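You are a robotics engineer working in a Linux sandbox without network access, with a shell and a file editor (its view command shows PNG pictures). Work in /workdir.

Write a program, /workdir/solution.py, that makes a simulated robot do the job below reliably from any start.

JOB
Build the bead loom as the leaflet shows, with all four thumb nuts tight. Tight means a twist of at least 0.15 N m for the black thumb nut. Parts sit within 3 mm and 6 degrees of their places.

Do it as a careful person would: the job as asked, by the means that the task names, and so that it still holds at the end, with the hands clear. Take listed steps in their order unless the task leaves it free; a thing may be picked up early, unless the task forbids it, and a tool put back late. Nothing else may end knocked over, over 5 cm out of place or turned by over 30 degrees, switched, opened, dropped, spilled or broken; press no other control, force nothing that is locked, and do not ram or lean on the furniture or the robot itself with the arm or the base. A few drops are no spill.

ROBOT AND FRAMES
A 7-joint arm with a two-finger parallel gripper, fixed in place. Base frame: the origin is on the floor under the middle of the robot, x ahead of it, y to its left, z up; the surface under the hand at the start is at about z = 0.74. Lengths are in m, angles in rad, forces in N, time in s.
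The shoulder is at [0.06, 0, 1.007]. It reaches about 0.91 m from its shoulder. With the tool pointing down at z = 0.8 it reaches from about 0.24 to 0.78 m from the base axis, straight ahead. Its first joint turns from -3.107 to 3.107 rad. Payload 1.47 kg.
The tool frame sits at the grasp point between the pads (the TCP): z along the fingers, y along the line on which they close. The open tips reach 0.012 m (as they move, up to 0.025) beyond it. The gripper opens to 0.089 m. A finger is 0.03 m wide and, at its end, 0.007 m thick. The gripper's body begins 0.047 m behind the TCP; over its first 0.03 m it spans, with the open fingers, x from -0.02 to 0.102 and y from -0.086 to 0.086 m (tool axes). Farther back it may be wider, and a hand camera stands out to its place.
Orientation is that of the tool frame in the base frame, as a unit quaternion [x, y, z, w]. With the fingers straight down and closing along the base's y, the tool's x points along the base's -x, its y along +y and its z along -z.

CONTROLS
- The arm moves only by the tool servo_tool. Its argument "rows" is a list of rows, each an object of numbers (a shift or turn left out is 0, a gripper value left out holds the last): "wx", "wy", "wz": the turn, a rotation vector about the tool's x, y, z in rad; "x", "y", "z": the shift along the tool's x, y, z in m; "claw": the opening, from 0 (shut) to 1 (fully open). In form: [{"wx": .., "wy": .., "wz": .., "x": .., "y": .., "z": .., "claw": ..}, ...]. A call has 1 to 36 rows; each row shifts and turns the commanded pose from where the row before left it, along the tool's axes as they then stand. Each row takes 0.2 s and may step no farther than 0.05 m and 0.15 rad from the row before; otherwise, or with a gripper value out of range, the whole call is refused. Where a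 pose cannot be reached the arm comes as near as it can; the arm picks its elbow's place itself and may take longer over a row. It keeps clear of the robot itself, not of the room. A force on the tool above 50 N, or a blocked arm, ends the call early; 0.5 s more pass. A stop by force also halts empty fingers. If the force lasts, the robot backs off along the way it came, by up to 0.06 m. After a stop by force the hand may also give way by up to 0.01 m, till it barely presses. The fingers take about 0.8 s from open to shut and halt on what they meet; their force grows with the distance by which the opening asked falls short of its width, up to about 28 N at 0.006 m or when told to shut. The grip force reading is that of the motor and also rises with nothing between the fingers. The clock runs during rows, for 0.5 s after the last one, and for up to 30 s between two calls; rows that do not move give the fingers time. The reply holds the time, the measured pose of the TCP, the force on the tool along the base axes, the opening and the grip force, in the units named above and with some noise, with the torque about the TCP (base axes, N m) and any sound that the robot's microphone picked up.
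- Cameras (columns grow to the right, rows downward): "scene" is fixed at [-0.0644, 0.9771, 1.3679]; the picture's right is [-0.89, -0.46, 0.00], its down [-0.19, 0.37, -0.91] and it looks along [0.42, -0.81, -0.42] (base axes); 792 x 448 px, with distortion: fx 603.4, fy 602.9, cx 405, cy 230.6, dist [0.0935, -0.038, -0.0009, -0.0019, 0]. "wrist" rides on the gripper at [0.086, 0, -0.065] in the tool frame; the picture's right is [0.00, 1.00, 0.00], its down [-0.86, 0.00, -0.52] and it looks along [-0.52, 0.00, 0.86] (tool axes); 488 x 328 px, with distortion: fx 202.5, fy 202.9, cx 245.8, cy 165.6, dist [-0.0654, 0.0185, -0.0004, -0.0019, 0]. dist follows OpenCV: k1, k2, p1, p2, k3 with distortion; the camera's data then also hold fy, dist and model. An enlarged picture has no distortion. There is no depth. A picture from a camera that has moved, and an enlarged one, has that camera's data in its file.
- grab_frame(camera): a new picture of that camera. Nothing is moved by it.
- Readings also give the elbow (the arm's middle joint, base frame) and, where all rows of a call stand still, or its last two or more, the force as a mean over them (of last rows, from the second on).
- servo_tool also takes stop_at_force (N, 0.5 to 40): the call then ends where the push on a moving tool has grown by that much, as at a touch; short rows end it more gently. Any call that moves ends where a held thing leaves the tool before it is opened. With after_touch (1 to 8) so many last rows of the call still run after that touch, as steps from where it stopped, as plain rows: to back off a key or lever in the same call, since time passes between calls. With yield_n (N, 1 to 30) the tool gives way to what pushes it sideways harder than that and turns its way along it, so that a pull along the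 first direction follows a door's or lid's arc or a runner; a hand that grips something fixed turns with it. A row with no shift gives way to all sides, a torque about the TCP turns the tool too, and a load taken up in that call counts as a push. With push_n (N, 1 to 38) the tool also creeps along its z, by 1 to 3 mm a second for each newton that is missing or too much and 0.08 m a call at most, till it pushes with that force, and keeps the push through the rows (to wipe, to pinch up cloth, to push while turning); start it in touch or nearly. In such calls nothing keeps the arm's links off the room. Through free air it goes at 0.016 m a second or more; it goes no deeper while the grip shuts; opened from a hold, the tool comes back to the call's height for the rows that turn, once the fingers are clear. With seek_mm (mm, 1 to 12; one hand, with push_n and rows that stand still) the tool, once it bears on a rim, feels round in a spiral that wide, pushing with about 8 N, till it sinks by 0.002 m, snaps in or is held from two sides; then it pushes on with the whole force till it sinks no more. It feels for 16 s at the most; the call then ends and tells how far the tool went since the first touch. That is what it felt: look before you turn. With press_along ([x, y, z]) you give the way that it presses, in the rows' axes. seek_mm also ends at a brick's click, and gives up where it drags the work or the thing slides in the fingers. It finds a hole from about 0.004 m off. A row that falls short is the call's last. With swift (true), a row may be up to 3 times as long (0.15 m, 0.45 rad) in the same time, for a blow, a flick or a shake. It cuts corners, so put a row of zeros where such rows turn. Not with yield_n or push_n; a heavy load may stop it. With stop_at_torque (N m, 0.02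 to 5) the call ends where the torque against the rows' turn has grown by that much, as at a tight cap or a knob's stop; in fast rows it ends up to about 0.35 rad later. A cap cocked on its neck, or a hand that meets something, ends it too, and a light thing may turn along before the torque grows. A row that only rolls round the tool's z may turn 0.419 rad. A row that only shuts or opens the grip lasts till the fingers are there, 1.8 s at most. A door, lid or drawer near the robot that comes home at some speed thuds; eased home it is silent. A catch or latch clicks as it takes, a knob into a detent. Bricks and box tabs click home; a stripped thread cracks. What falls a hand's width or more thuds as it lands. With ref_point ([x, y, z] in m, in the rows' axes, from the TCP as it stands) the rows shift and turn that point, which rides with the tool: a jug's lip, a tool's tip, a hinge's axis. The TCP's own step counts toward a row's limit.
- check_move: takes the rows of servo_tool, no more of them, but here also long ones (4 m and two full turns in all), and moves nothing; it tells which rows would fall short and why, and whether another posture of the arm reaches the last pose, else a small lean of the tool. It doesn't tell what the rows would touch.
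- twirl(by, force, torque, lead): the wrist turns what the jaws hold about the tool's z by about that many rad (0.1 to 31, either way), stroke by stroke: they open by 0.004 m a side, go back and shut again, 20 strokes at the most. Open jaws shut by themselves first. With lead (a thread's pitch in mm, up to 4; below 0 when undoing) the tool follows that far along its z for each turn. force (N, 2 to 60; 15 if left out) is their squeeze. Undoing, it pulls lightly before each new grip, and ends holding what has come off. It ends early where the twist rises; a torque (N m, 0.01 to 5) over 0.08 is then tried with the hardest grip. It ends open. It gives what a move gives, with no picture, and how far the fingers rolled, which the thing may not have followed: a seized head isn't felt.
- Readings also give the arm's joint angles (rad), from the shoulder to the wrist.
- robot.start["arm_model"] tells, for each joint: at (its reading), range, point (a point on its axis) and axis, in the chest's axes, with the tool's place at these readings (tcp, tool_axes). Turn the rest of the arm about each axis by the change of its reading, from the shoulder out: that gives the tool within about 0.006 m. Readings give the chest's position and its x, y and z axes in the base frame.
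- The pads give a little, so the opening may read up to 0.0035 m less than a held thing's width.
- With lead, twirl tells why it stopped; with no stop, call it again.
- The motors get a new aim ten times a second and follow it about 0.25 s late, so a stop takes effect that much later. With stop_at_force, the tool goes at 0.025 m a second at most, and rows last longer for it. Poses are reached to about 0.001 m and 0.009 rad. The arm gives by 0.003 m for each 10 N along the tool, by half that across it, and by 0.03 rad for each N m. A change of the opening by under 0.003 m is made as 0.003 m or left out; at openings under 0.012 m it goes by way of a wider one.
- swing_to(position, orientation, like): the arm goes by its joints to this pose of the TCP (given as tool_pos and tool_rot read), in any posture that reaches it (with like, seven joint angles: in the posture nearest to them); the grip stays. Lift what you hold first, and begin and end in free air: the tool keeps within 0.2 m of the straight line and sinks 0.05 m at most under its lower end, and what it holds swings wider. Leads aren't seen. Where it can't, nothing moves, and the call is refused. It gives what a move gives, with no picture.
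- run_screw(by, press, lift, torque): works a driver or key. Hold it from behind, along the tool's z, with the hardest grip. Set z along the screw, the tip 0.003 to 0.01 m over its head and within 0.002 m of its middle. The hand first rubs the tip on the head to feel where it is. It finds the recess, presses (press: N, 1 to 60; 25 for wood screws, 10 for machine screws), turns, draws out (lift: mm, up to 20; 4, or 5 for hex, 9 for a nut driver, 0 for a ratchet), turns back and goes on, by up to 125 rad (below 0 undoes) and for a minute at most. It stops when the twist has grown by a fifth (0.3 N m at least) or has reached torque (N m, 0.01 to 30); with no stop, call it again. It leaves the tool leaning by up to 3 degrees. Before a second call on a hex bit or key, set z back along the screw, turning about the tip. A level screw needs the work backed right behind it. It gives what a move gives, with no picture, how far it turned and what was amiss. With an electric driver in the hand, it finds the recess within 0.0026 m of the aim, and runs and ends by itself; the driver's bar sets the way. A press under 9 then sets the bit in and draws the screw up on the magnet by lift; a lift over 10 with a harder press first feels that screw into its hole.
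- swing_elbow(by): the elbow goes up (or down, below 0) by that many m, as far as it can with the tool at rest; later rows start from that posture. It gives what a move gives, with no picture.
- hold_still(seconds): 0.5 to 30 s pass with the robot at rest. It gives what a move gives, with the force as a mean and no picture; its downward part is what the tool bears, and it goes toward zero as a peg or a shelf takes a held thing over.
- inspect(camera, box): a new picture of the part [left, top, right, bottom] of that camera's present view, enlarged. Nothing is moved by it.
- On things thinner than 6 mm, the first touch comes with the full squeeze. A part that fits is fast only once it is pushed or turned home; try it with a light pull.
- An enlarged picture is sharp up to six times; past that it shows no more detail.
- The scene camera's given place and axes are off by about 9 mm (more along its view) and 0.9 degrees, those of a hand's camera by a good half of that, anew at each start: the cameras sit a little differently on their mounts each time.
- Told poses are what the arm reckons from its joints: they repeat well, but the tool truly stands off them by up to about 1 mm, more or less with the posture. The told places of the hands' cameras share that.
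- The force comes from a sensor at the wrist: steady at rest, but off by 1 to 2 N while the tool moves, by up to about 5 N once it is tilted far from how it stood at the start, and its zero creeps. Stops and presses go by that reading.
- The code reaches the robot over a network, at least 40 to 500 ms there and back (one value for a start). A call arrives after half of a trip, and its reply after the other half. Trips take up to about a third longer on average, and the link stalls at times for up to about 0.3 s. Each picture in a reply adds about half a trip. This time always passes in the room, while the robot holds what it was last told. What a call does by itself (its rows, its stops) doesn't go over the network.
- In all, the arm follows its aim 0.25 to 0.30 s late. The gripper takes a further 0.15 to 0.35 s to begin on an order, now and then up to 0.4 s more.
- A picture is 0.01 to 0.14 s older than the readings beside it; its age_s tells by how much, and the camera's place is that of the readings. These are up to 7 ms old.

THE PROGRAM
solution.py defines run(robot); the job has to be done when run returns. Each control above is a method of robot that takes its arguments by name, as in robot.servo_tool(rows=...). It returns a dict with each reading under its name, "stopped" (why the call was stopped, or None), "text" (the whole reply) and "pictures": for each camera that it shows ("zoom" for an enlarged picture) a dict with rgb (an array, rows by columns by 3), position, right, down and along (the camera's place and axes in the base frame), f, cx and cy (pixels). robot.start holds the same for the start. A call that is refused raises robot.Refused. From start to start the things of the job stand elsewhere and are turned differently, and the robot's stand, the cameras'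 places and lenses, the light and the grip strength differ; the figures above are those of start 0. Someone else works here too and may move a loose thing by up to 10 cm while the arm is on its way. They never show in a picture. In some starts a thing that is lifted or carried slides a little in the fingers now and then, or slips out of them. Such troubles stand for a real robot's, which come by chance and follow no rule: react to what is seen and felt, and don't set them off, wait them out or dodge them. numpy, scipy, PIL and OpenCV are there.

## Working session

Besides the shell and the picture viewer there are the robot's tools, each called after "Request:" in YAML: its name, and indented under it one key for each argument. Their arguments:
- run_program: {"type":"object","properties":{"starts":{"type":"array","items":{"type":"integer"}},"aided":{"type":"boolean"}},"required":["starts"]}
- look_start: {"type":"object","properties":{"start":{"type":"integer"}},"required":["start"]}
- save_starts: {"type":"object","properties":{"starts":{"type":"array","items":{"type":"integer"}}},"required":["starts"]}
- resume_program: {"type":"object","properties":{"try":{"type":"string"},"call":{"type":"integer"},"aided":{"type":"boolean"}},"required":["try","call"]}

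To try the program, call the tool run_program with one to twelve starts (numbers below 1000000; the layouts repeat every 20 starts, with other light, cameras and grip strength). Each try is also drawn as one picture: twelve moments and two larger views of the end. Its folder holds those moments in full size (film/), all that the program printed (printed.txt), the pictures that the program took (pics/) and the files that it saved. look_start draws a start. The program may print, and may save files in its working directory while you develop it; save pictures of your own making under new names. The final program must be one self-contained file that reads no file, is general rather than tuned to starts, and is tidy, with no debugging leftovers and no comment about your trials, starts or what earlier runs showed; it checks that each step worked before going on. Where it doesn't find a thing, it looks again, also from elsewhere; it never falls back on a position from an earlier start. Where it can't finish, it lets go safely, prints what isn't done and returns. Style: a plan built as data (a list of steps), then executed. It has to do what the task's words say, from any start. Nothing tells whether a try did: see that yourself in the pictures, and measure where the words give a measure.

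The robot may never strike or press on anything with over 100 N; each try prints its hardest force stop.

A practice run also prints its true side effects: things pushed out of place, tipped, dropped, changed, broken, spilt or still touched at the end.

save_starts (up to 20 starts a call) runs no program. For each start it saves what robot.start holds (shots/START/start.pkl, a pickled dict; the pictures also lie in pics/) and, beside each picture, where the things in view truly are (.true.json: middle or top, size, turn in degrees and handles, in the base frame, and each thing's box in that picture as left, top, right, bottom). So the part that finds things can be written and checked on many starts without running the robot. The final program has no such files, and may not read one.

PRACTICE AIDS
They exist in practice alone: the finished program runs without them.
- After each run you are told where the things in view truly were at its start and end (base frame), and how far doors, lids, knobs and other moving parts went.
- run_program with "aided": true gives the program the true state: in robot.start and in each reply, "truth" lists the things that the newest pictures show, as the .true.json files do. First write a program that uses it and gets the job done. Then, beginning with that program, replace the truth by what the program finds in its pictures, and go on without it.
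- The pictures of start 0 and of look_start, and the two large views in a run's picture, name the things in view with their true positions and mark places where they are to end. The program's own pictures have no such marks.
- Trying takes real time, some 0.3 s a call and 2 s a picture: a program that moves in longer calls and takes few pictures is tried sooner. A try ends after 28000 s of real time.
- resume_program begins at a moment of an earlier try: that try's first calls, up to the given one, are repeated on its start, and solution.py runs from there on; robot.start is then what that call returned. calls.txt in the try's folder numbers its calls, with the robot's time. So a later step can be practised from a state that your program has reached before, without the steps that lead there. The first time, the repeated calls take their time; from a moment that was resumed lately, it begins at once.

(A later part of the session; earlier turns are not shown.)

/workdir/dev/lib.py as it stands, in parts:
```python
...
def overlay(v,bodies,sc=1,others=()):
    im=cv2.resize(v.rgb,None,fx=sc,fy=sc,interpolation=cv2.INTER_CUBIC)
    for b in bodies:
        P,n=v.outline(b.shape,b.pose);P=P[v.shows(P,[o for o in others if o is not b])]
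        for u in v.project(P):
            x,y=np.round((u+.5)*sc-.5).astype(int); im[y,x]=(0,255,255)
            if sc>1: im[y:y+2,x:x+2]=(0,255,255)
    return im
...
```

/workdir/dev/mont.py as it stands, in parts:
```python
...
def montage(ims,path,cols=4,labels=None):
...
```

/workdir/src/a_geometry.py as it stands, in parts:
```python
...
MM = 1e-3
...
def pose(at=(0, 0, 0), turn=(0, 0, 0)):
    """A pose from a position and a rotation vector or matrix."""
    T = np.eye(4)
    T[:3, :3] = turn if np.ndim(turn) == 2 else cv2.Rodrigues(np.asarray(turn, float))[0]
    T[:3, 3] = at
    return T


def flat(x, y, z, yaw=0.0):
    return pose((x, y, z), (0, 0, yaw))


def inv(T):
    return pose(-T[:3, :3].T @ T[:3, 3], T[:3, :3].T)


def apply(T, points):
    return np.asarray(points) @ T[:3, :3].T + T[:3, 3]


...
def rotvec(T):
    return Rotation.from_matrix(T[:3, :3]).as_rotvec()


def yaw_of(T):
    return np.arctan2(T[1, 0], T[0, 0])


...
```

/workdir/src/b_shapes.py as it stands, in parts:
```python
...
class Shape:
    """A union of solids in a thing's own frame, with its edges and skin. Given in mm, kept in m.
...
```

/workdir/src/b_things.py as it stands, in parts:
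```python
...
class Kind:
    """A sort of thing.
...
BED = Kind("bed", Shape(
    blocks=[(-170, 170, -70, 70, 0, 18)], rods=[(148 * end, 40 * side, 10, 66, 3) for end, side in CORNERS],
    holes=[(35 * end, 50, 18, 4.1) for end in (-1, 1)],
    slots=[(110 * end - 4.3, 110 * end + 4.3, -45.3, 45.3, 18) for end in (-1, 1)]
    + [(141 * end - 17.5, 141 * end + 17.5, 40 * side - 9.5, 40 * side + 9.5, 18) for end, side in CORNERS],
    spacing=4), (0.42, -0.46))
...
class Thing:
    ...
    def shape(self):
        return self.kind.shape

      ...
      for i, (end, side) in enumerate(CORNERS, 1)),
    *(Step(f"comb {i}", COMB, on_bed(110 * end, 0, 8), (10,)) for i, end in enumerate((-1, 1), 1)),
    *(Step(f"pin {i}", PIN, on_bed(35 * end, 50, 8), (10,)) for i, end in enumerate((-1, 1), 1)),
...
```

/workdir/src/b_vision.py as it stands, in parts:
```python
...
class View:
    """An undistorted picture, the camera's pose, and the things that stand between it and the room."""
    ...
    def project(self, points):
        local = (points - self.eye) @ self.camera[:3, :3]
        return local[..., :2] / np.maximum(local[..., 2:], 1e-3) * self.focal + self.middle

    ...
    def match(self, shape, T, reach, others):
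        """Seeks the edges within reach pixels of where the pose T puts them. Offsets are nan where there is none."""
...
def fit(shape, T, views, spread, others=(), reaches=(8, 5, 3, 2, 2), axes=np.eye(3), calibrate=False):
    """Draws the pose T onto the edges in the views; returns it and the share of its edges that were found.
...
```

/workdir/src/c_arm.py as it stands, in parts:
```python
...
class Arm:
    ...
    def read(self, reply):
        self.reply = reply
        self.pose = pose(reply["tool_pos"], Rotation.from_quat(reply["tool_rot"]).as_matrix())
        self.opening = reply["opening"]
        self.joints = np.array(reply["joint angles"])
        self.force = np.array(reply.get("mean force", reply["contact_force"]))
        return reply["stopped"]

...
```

```bash
cd /workdir; cat dev/m2.py | head -60; cat dev/mont.py; ls runs/006_start0 runs/006_start0/pics | head -80
```

```text
import sys,pickle; sys.path.insert(0,'dev')
from vis0 import *; from mont import *
from scipy.optimize import least_squares
L=pickle.load(open('runs/006_start0/log.pkl','rb'))
V=[View(l['pic']) for l in L[:34]]
he=pickle.load(open('dev/he6.pkl','rb'))
def bed0(d):
    s=Shape(); h=d['h']; s.rect(-170,170,-70,70,h,40,16); s.box(-170,170,-70,70,0,h)
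    for a in(-1,1):
        s.rect(a*d['sx']-d['sw'],a*d['sx']+d['sw'],-d['sl'],d['sl'],h,3,20)
        s.ring(a*35,50,h,d['hr'],12)
        for b in(-1,1):
            s.rect(a*123.5,a*158.5,b*40-9.5,b*40+9.5,h,8,5)
            s.cyl(a*d['ux'],b*d['uy'],h,67,3)
            s.tube(a*d['ux'],b*d['uy'],h+3,64,3,16)
    return s,rz(np.radians(d['yaw'])),np.array([d['x'],d['y'],740])*MM
def post(d):
    s=Shape();h=45;w=9;a,b,c,e=-17,d['b'],d['c'],17;n=d['n']
    s.rect(a,b,-w,w,h);s.rect(c,e,-w,w,h,3,10);s.rect(a,e,-w,w,0);s.rect(b,c,-w,w,n,5,10);s.ring(d['hx'],0,h,d['hr'])
    for y in(-w,w):
        for x in(a,e): s.line((x,y,0),(x,y,h),16)
        for x in(b,c): s.line((x,y,n),(x,y,h),6)
    s.box(a,b,-w,w,0,h);s.box(c,e,-w,w,0,h);s.box(a,e,-w,w,0,n)
    return s,rz(np.radians(d['yaw'])),np.array([d['x'],d['y'],d['z']])*MM
def joint(items,he,Ls):
    for Lr in Ls:
        obs=[]
        for build,d,free,views in items:
            sh,R,t=build(d);o=[]
            for v in views:
                v.set(he);eye=R.T@(v.p-t);P,T=sh.points(eye);q,n,ok=search(v,P@R.T+t,T@R.T,Lr);o.append((q,n,ok&~sh.hides(P,eye)))
            obs.append(o)
        def res(x):
            h=x[:6]*1e-3;k=6;out=[]
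            for (build,d,free,views),o in zip(items,obs):
                d.update(zip(free,x[k:k+len(free)]));k+=len(free);sh,R,t=build(d)
                for v,(q,n,ok) in zip(views,o):
                    v.set(h);P,T=sh.points(R.T@(v.p-t));out.append(((v.proj(P@R.T+t)-q)*n).sum(1)[ok])
            return np.concatenate(out)
        r=least_squares(res,np.r_[he*1e3,[d[k] for b,d,f,v in items for k in f]],loss='cauchy',f_scale=.7,max_nfev=8);res(r.x);he=r.x[:6]*1e-3
    print(np.round(he*1e3,2),np.median(abs(r.fun)))
    for b,d,f,v in items: print({k:round(float(d[k]),2) for k in f})
    return he
d=dict(x=526,y=-124,yaw=-94,h=16,sx=110,sw=4.3,sl=45.3,hr=4.1,ux=148,uy=40)
p=dict(x=365.2,y=28.2,z=740,yaw=145,b=2.3,c=11.5,n=28.5,hx=-7.2,hr=3.75)
he=joint([(bed0,d,['x','y','yaw','h','sw','sl','hr','ux','uy'],[V[i] for i in range(16) if i%4]),(post,p,['x','y','yaw','b','c','n','hx','hr'],V[16:19])],he,(6,4,3,2,2))
pickle.dump(he,open('dev/he6b.pkl','wb'))
def roller(d):
    s=Shape()
    s.tube(0,0,-d['l'],d['l'],d['r'],20);s.cyl(0,0,-d['l'],d['l'],d['r']);s.cyl(0,0,-52,52,d['q'])
    for a in(-1,1):
        s.tube(0,0,a*d['l'],a*d['e'],d['q'],10);s.ring(0,0,a*d['l'],d['r']);s.ring(0,0,a*d['e'],d['q'],12)
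    return s,rz(np.radians(d['yaw']))@rv([0,np.pi/2,0]),np.array([d['x'],d['y'],d['z']])*MM
def comb(d):
    s=Shape();w=d['w'];l=d['l'];h=d['h']
    s.rect(-w,w,-l,l,h,3,20);s.box(-w,w,-l,l,0,h)
    for x in(-w,w):
        for y in(-l,l): s.line((x,y,12),(x,y,h),16)
    return s,rz(np.radians(d['yaw'])),np.array([d['x'],d['y'],d['z']])*MM
def pin(d):
import sys,pickle,numpy as np
from PIL import Image, ImageDraw
def montage(ims,path,cols=4,labels=None):
    w=max(i.shape[1] for i in ims);h=max(i.shape[0] for i in ims)
    W=Image.new('RGB',(w*cols,h*((len(ims)+cols-1)//cols)))
    d=ImageDraw.Draw(W)
    for i,im in enumerate(ims):
        W.paste(Image.fromarray(im),((i%cols)*w,(i//cols)*h))
        if labels: d.text(((i%cols)*w+3,(i//cols)*h+2),str(labels[i]),fill=(255,255,0),stroke_width=1,stroke_fill=(0,0,0))
    W.save(path)
runs/006_start0:
calls.txt
film
film.png
log.pkl
pics
printed.txt
solution.py

runs/006_start0/pics:
000_scene.json
000_scene.png
000_wrist.json
000_wrist.png
003_wrist.json
003_wrist.png
004_zoom.json
004_zoom.png
005_zoom.json
005_zoom.png
006_zoom.json
006_zoom.png
010_wrist.json
010_wrist.png
011_zoom.json
011_zoom.png
012_zoom.json
012_zoom.png
014_zoom.json
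014_zoom.png
018_wrist.json
018_wrist.png
019_zoom.json
019_zoom.png
020_zoom.json
020_zoom.png
021_zoom.json
021_zoom.png
025_wrist.json
025_wrist.png
026_zoom.json
026_zoom.png
027_zoom.json
027_zoom.png
028_zoom.json
028_zoom.png
032_zoom.json
032_zoom.png
036_zoom.json
036_zoom.png
039_zoom.json
039_zoom.png
044_zoom.json
044_zoom.png
047_zoom.json
047_zoom.png
051_zoom.json
051_zoom.png
056_zoom.json
056_zoom.png
059_zoom.json
059_zoom.png
063_zoom.json
063_zoom.png
067_zoom.json
067_zoom.png
071_zoom.json
071_zoom.png
074_zoom.json
074_zoom.png
079_zoom.json
079_zoom.png
082_zoom.json
082_zoom.png
087_zoom.json
087_zoom.png
091_zoom.json
091_zoom.png
094_zoom.json
094_zoom.png
```

```bash
cd /workdir; cat > dev/m3.py <<'EOF'
exec(open('/workdir/dev/lib.py').read())
L=pickle.load(open('runs/006_start0/log.pkl','rb'))
print(len(L), L[0].keys())
montage([cv2.resize(l['pic']['rgb'],(325,218)) for l in L[:36]],'pics/c.png',6,labels=range(36))
EOF
python dev/m3.py
```

```text
48 dict_keys(['tag', 'pic', 'p', 'R', 'q', 'opening', 'truth', 'box'])
```

View /workdir/pics/c.png

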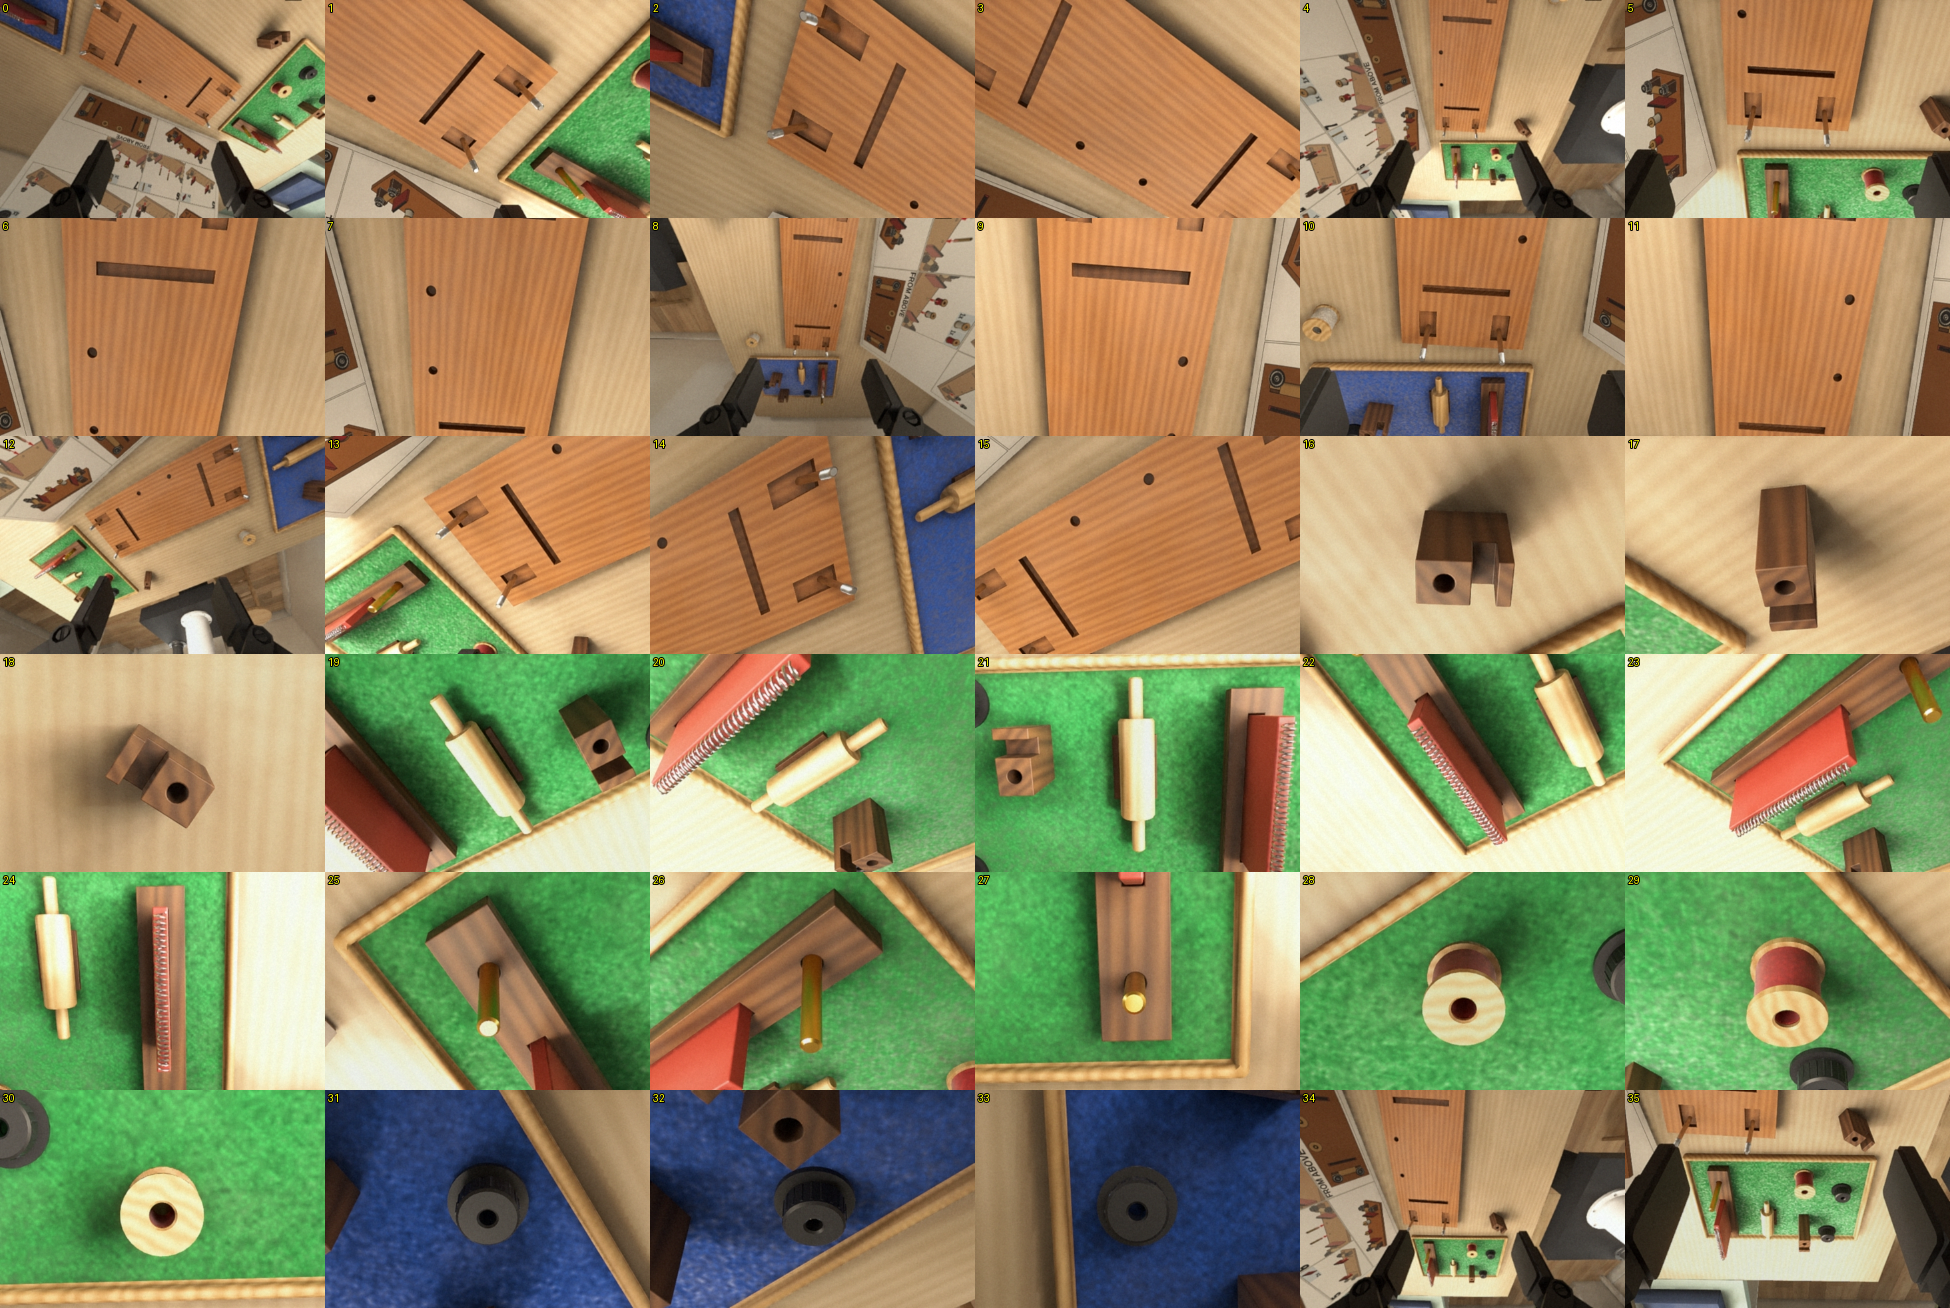

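```bash
cd /workdir; cat > dev/m3.py <<'EOF'
exec(open('/workdir/dev/lib.py').read())
L=pickle.load(open('runs/006_start0/log.pkl','rb'))
he=pickle.load(open('dev/he6b.pkl','rb'));print(he*1e3)
V=[View(l['pic']) for l in L[:34]]
bv=[V[i] for i in range(16) if i%4]
T=flat(.526,-.124,.74,np.radians(-94))
T,s=fit(BED.shape,T,bv,(0.01,0.01,1e-4,1e-3,1e-3,0.1),reaches=(14,10,8,5,3,2,2),calibrate=True)
mount=inv(bv[0].told)@bv[0].camera
print(T[:3,3],s,mount[:3,3]*1e3,rotvec(mount)*1e3)
for v in V: v.camera=v.told@mount
pickle.dump((T,mount),open('dev/m3.pkl','wb'))
def ortho(v,T,xs,ys,z):
    P=np.stack(np.meshgrid(xs,ys),-1);P=np.dstack([P,np.full(P.shape[:2],z)])*MM
    return cv2.remap(v.rgb,v.project(apply(T,P)).astype(np.float32),None,cv2.INTER_CUBIC)
xs=np.arange(80,175,.2);ys=np.arange(-75,75,.2)
ims=[]
for i,sg in ((1,-1),(5,-1),(9,-1),(13,-1),(2,1),(6,1),(10,1),(14,1)):
    im=ortho(V[i],T,sg*xs,ys,18)
    for x in range(80,175,10): im[:20,int((x-80)/.2)]=(0,255,255); im[370:380,int((x-80)/.2)]=(0,255,255)
    for y in range(-70,71,10): im[int((y+75)/.2),:15]=(0,255,255); im[int((y+75)/.2),90:110]=(0,255,255)
    ims.append(im)
montage(ims,'pics/c.png',4)
EOF
python dev/m3.py
```

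```text
[ 1.315 -3.187 -8.007 -4.376 -7.177 -4.991]
[ 0.526 -0.124  0.74 ] 0.7532628962088254 [ 1.595 -2.459 -7.53 ] [-1.847 -8.145 -4.971]
```

View /workdir/pics/c.png

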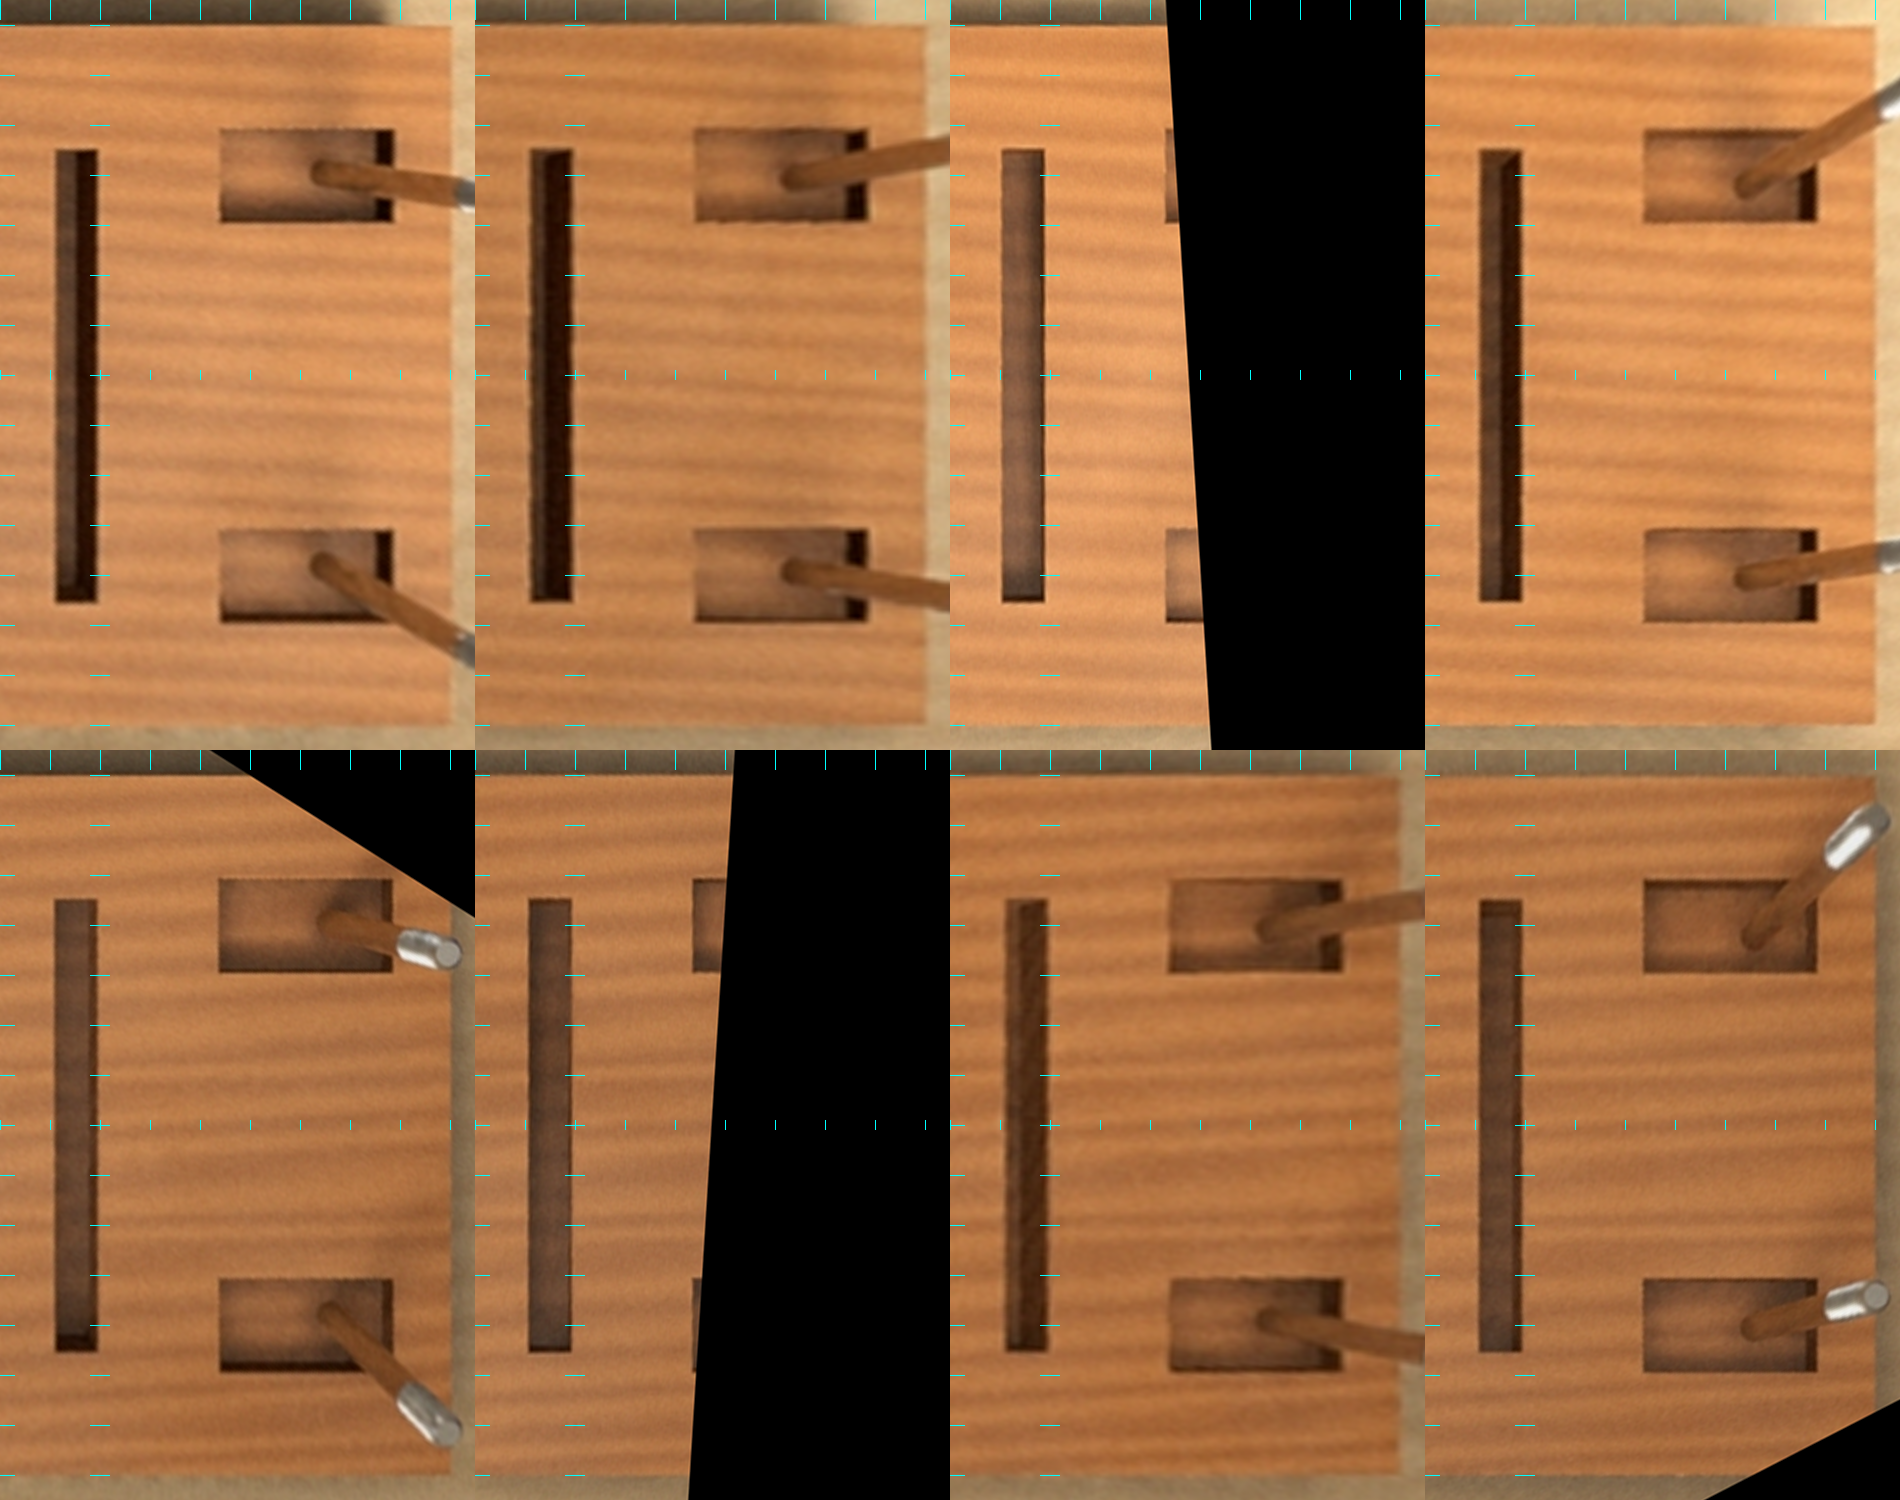

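```bash
cd /workdir; sed -i 's/110 \* end - 4.3, 110 \* end + 4.3/95 * end - 4.25, 95 * end + 4.25/; s/on_bed(110 \* end/on_bed(95 * end/' src/b_things.py
cat > dev/m3.py <<'EOF'
exec(open('/workdir/dev/lib.py').read())
L=pickle.load(open('runs/006_start0/log.pkl','rb'))
V=[View(l['pic']) for l in L[:34]]
bv=[V[i] for i in range(16) if i%4]
T=flat(.526,-.124,.74,np.radians(-94))
T,s=fit(BED.shape,T,bv,(0.01,0.01,1e-4,1e-3,1e-3,0.1),reaches=(14,10,8,5,3,2,2),calibrate=True)
mount=inv(bv[0].told)@bv[0].camera
print(T[:3,3],s,mount[:3,3]*1e3,rotvec(mount)*1e3)
for v in V: v.camera=v.told@mount
pickle.dump((T,mount),open('dev/m3.pkl','wb'))
def ortho(v,T,xs,ys,z):
    P=np.stack(np.meshgrid(xs,ys),-1);P=np.dstack([P,np.full(P.shape[:2],z)])*MM
    return cv2.remap(v.rgb,v.project(apply(T,P)).astype(np.float32),None,cv2.INTER_CUBIC)
xs=np.arange(85,165,.05)
for i,sg in ((1,-1),(5,-1),(9,-1),(13,-1),(2,1),(6,1),(10,1),(14,1),(7,-1),(11,1)):
    eye=apply(inv(T),V[i].eye)/MM
    out=[]
    for ys,rng in ((np.arange(-25,25,.5),(85,105)),(np.arange(32,35,.25),(118,165))):
        p=np.log(ortho(V[i],T,sg*xs,ys,18).astype(float).mean((0,2))+10)
        g=abs(np.gradient(cv2.GaussianBlur(p[None],(0,0),4)[0]))
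        out.append([round(xs[k],2) for k in range(1,len(xs)-1) if g[k]>g[k-1] and g[k]>=g[k+1] and g[k]>.008 and rng[0]<xs[k]<rng[1]])
    e=eye[0]*sg;h=eye[2]-18
    d=lambda a,b:round(h*(b-a)/(a-e),2)
    print(i,round(e),round(h),np.array(out[0]),np.array(out[1]),[d(o[-2],o[-1]) for o in out if len(o)>2])
EOF
python dev/m3.py
```

```text
[ 0.526 -0.124  0.74 ] 0.9350180505415162 [ 1.699 -2.453 -7.542] [-1.735 -8.581 -4.565]
1 -41 294 [91.15 95.35 99.05] [155.45 158.05] [np.float64(7.97)]
5 -79 294 [91.15 94.   98.9 ] [154.7 156.4 157.7] [np.float64(8.33), np.float64(1.62)]
9 78 294 [90.3  98.05 98.85] [123.05 129.85] [np.float64(11.77)]
13 -37 293 [91.   95.2  98.95] [123.8 155.3 158. ] [np.float64(8.29), np.float64(4.11)]
2 41 294 [90.85 97.65 99.3 ] [123.65 156.45 158.45] [np.float64(8.57), np.float64(5.09)]
6 79 294 [90.65 98.45 99.25] [123.45 125.2 ] [np.float64(11.91)]
10 -78 294 [91.05 93.9  99.15] [123.8  154.   156.75 158.2 ] [np.float64(8.96), np.float64(1.81)]
14 37 293 [90.75 97.45 99.2 ] [123.5  156.05 158.25 160.3 ] [np.float64(8.57), np.float64(4.98)]
7 -79 294 [91.   93.85 98.7 ] [] [np.float64(8.25)]
11 -78 294 [90.8  93.75 98.95] [] [np.float64(8.89)]
```

```bash
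cd /workdir; cat > dev/m4.py <<'EOF'
exec(open('/workdir/dev/lib.py').read())
L=pickle.load(open('runs/006_start0/log.pkl','rb'))
T,mount=pickle.load(open('dev/m3.pkl','rb'))
V=[View(l['pic'],mount) for l in L[:34]]
def score(shape,T,views,sp):
    T,s=fit(shape,T,views,sp,reaches=(6,4,3,2,2))
    r=np.concatenate([v.match(shape,T,3,())[2] for v in views])
    return T,s,np.mean(np.where(np.isnan(r),0,np.exp(-.5*(r/.7)**2)))
def tune(build,d,steps,T,views,sp=(.005,.005,.003,.003,.003,.1)):
    T,s,best=score(build(d),T,views,sp)
    for sc in (2,1,.5,.25):
      for rep in range(2):
        for k,st in steps.items():
            for sg in (1,-1):
                while True:
                    e=dict(d);e[k]+=sg*st*sc
                    T2,s2,q=score(build(e),T,views,sp)
                    if q>best+1e-3: d,T,s,best=e,T2,s2,q
                    else: break
    print({k:round(v,2) for k,v in d.items()},T[:3,3]*1e3,round(np.degrees(yaw_of(T)),1),round(s,2),round(best,2))
    return Thing(Kind('',build(d),()),T)
tr={t['name']+str(round(t['centre'][1],2)):t for t in L[0]['truth']}
for t in L[19]['truth']+L[24]['truth']: print(t['name'],t['centre'],t['size'] if 'size' in t else t.keys(),t['yaw'])
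ims=[]
r=tune(lambda d:Shape(rods=[(0,0,-d['l'],d['l'],d['r']),(0,0,-d['e'],d['e'],d['q'])],spacing=2),dict(l=30,r=10.5,e=52,q=4),dict(l=.5,r=.3,e=.5,q=.3),flat(.484,.24,.7555,np.radians(88))@pose(turn=(0,np.pi/2,0)),V[19:25])
ims+=[overlay(v,[r],2)[:,150:850] for v in V[19:22]]
c=tune(lambda d:Shape(blocks=[(-d['w'],d['w'],-d['l'],d['l'],0,d['h'])],fuzz=[(-3,3,-43,43,d['h'],d['h']+6),(-15,15,-115,60,-2,10)]),dict(w=3.8,l=45,h=52),dict(w=.3,l=.5,h=.5),flat(.553,.225,.747,0),V[19:25],(.005,.005,.0001,.003,.003,.1))
ims+=[overlay(v,[c],2)[:,150:850] for v in V[22:25]]
h=tune(lambda d:Shape(blocks=[(-d['w'],d['w'],-d['l'],d['l'],0,d['h'])]),dict(w=15,l=87.5,h=12),dict(w=.3,l=.5,h=.5),flat(.553,.1975,.745,0),V[21:28],(.005,.005,.0001,.003,.003,.1))
p=tune(lambda d:Shape(rods=[(0,0,0,d['h']-1,d['r']),(0,0,0,d['h'],d['q'])],fuzz=[(-15,15,-15,15,-2,10)],spacing=1.5),dict(h=55,r=4,q=3),dict(h=.5,r=.2,q=.2),flat(.553,.14,.747,0),V[25:28],(.005,.005,.0001,.01,.01,.1))
ims+=[overlay(v,[h,p],2)[:,150:850] for v in V[25:28]]
print(apply(inv(h.pose),c.pose[:3,3])*1e3,apply(inv(h.pose),p.pose[:3,3])*1e3)
montage(ims,'pics/c.png',3)
EOF
python dev/m4.py
```

```text
loom bed [0.526, -0.124, 0.773] [0.34, 0.14, 0.067] -94.0
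loom post [0.423, 0.25, 0.767] [0.034, 0.018, 0.045] -90.0
loom post [0.366, 0.028, 0.762] [0.034, 0.018, 0.045] -35.0
warp roller [0.484, 0.24, 0.755] [0.021, 0.021, 0.104] -180.0
red warp comb [0.553, 0.225, 0.776] [0.008, 0.09, 0.058] 0.0
reel pin [0.553, 0.14, 0.774] [0.008, 0.008, 0.055] -90.0
red thread reel [0.426, 0.136, 0.76] [0.031, 0.031, 0.03] -162.0
loom post [0.401, -0.415, 0.767] [0.034, 0.018, 0.045] 170.0
loom post [0.415, -0.504, 0.767] [0.034, 0.018, 0.045] -178.0
warp roller [0.485, -0.4, 0.755] [0.021, 0.021, 0.104] -180.0
red warp comb [0.553, -0.415, 0.776] [0.008, 0.09, 0.058] 0.0
reel pin [0.553, -0.5, 0.774] [0.008, 0.008, 0.055] -90.0
white thread reel [0.358, -0.263, 0.755] [0.031, 0.031, 0.03] -91.0
black thumb nut [0.38, 0.281, 0.753] [0.033, 0.033, 0.016] -104.0
black thumb nut [0.366, 0.168, 0.753] [0.033, 0.033, 0.016] 136.0
black thumb nut [0.357, -0.466, 0.753] [0.033, 0.033, 0.016] -163.0
loom bed [0.526, -0.124, 0.773] [0.34, 0.14, 0.067] -94.0
loom post [0.423, 0.25, 0.767] [0.034, 0.018, 0.045] -90.0
loom post [0.366, 0.028, 0.762] [0.034, 0.018, 0.045] -35.0
warp roller [0.484, 0.24, 0.755] [0.021, 0.021, 0.104] -180.0
red warp comb [0.553, 0.225, 0.776] [0.008, 0.09, 0.058] 0.0
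reel pin [0.553, 0.14, 0.774] [0.008, 0.008, 0.055] -90.0
red thread reel [0.426, 0.136, 0.76] [0.031, 0.031, 0.03] -162.0
loom post [0.401, -0.415, 0.767] [0.034, 0.018, 0.045] 170.0
loom post [0.415, -0.504, 0.767] [0.034, 0.018, 0.045] -178.0
warp roller [0.485, -0.4, 0.755] [0.021, 0.021, 0.104] -180.0
red warp comb [0.553, -0.415, 0.776] [0.008, 0.09, 0.058] 0.0
reel pin [0.553, -0.5, 0.774] [0.008, 0.008, 0.055] -90.0
white thread reel [0.358, -0.263, 0.755] [0.031, 0.031, 0.03] -91.0
black thumb nut [0.38, 0.281, 0.753] [0.033, 0.033, 0.016] -104.0
black thumb nut [0.366, 0.168, 0.753] [0.033, 0.033, 0.016] 136.0
black thumb nut [0.357, -0.466, 0.753] [0.033, 0.033, 0.016] -163.0
{'l': 29.0, 'r': 10.5, 'e': 51.25, 'q': 4} [484.015 240.138 755.514] -89.4 0.8 0.73
{'w': 3.88, 'l': 44.75, 'h': 52.62} [552.97  224.854 747.149] -0.1 0.81 0.73
{'w': 15, 'l': 84.88, 'h': 11.25} [552.601 199.972 745.673] -0.1 0.8 0.68
{'h': 55.25, 'r': 3.9, 'q': 3.05} [552.503 139.998 747.091] 0.0 0.92 0.76
[ 0.332 24.874  1.615] [ -0.059 -59.981   1.09 ]
```

View /workdir/pics/c.png

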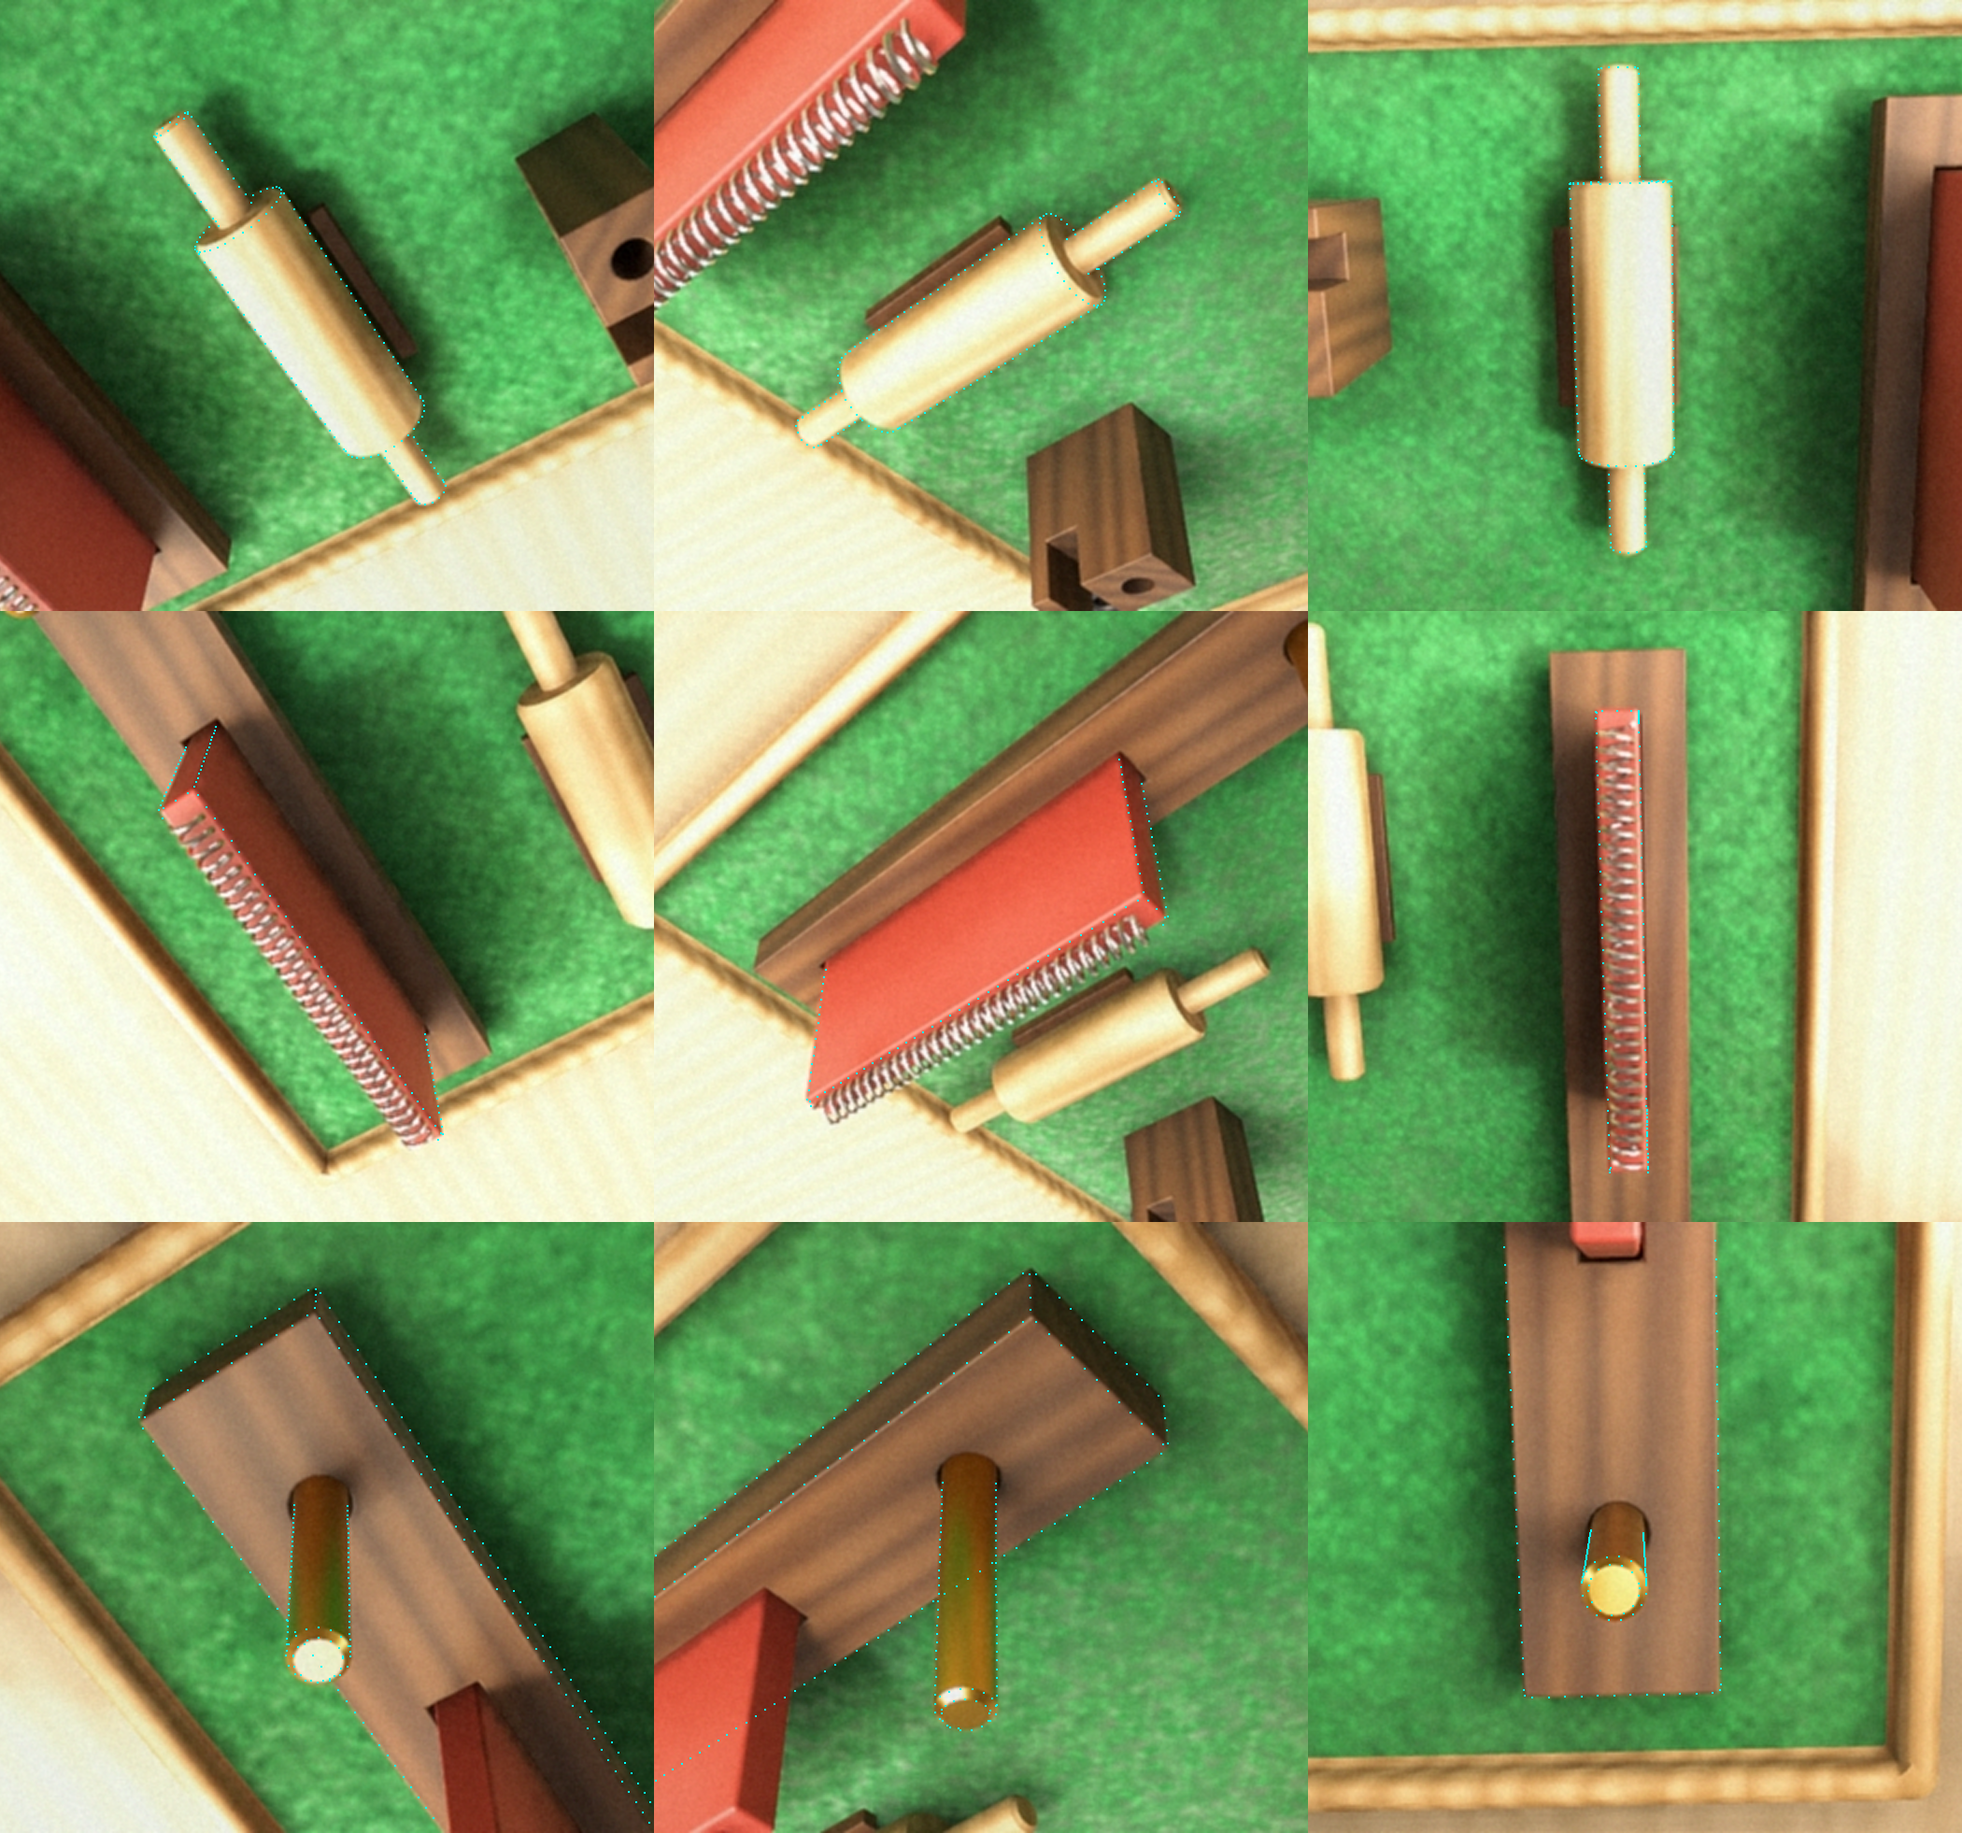

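```bash
cd /workdir; cat > dev/m5.py <<'EOF'
exec(open('/workdir/dev/lib.py').read())
L=pickle.load(open('runs/006_start0/log.pkl','rb'))
T,mount=pickle.load(open('dev/m3.pkl','rb'))
V=[View(l['pic'],mount) for l in L[:34]]
T=flat(.484,.24,.7555,np.radians(90))@pose(turn=(0,np.pi/2,0))
sh=Shape(rods=[(0,0,-29,29,10.5),(0,0,-52,52,4)],spacing=1)
ims=[]
for v in V[19:23]:
  for e in (-1,1):
    c=v.project(apply(T,np.array([[0,0,e*.038]])))[0]
    im=overlay(v,[Thing(Kind('',sh,()),T)],4)
    im=cv2.getRectSubPix(im,(480,480),tuple(map(float,c*4)))
    ims.append(im)
montage(ims,'pics/c.png',4)
EOF
python dev/m5.py
```

```text
(no output)
```

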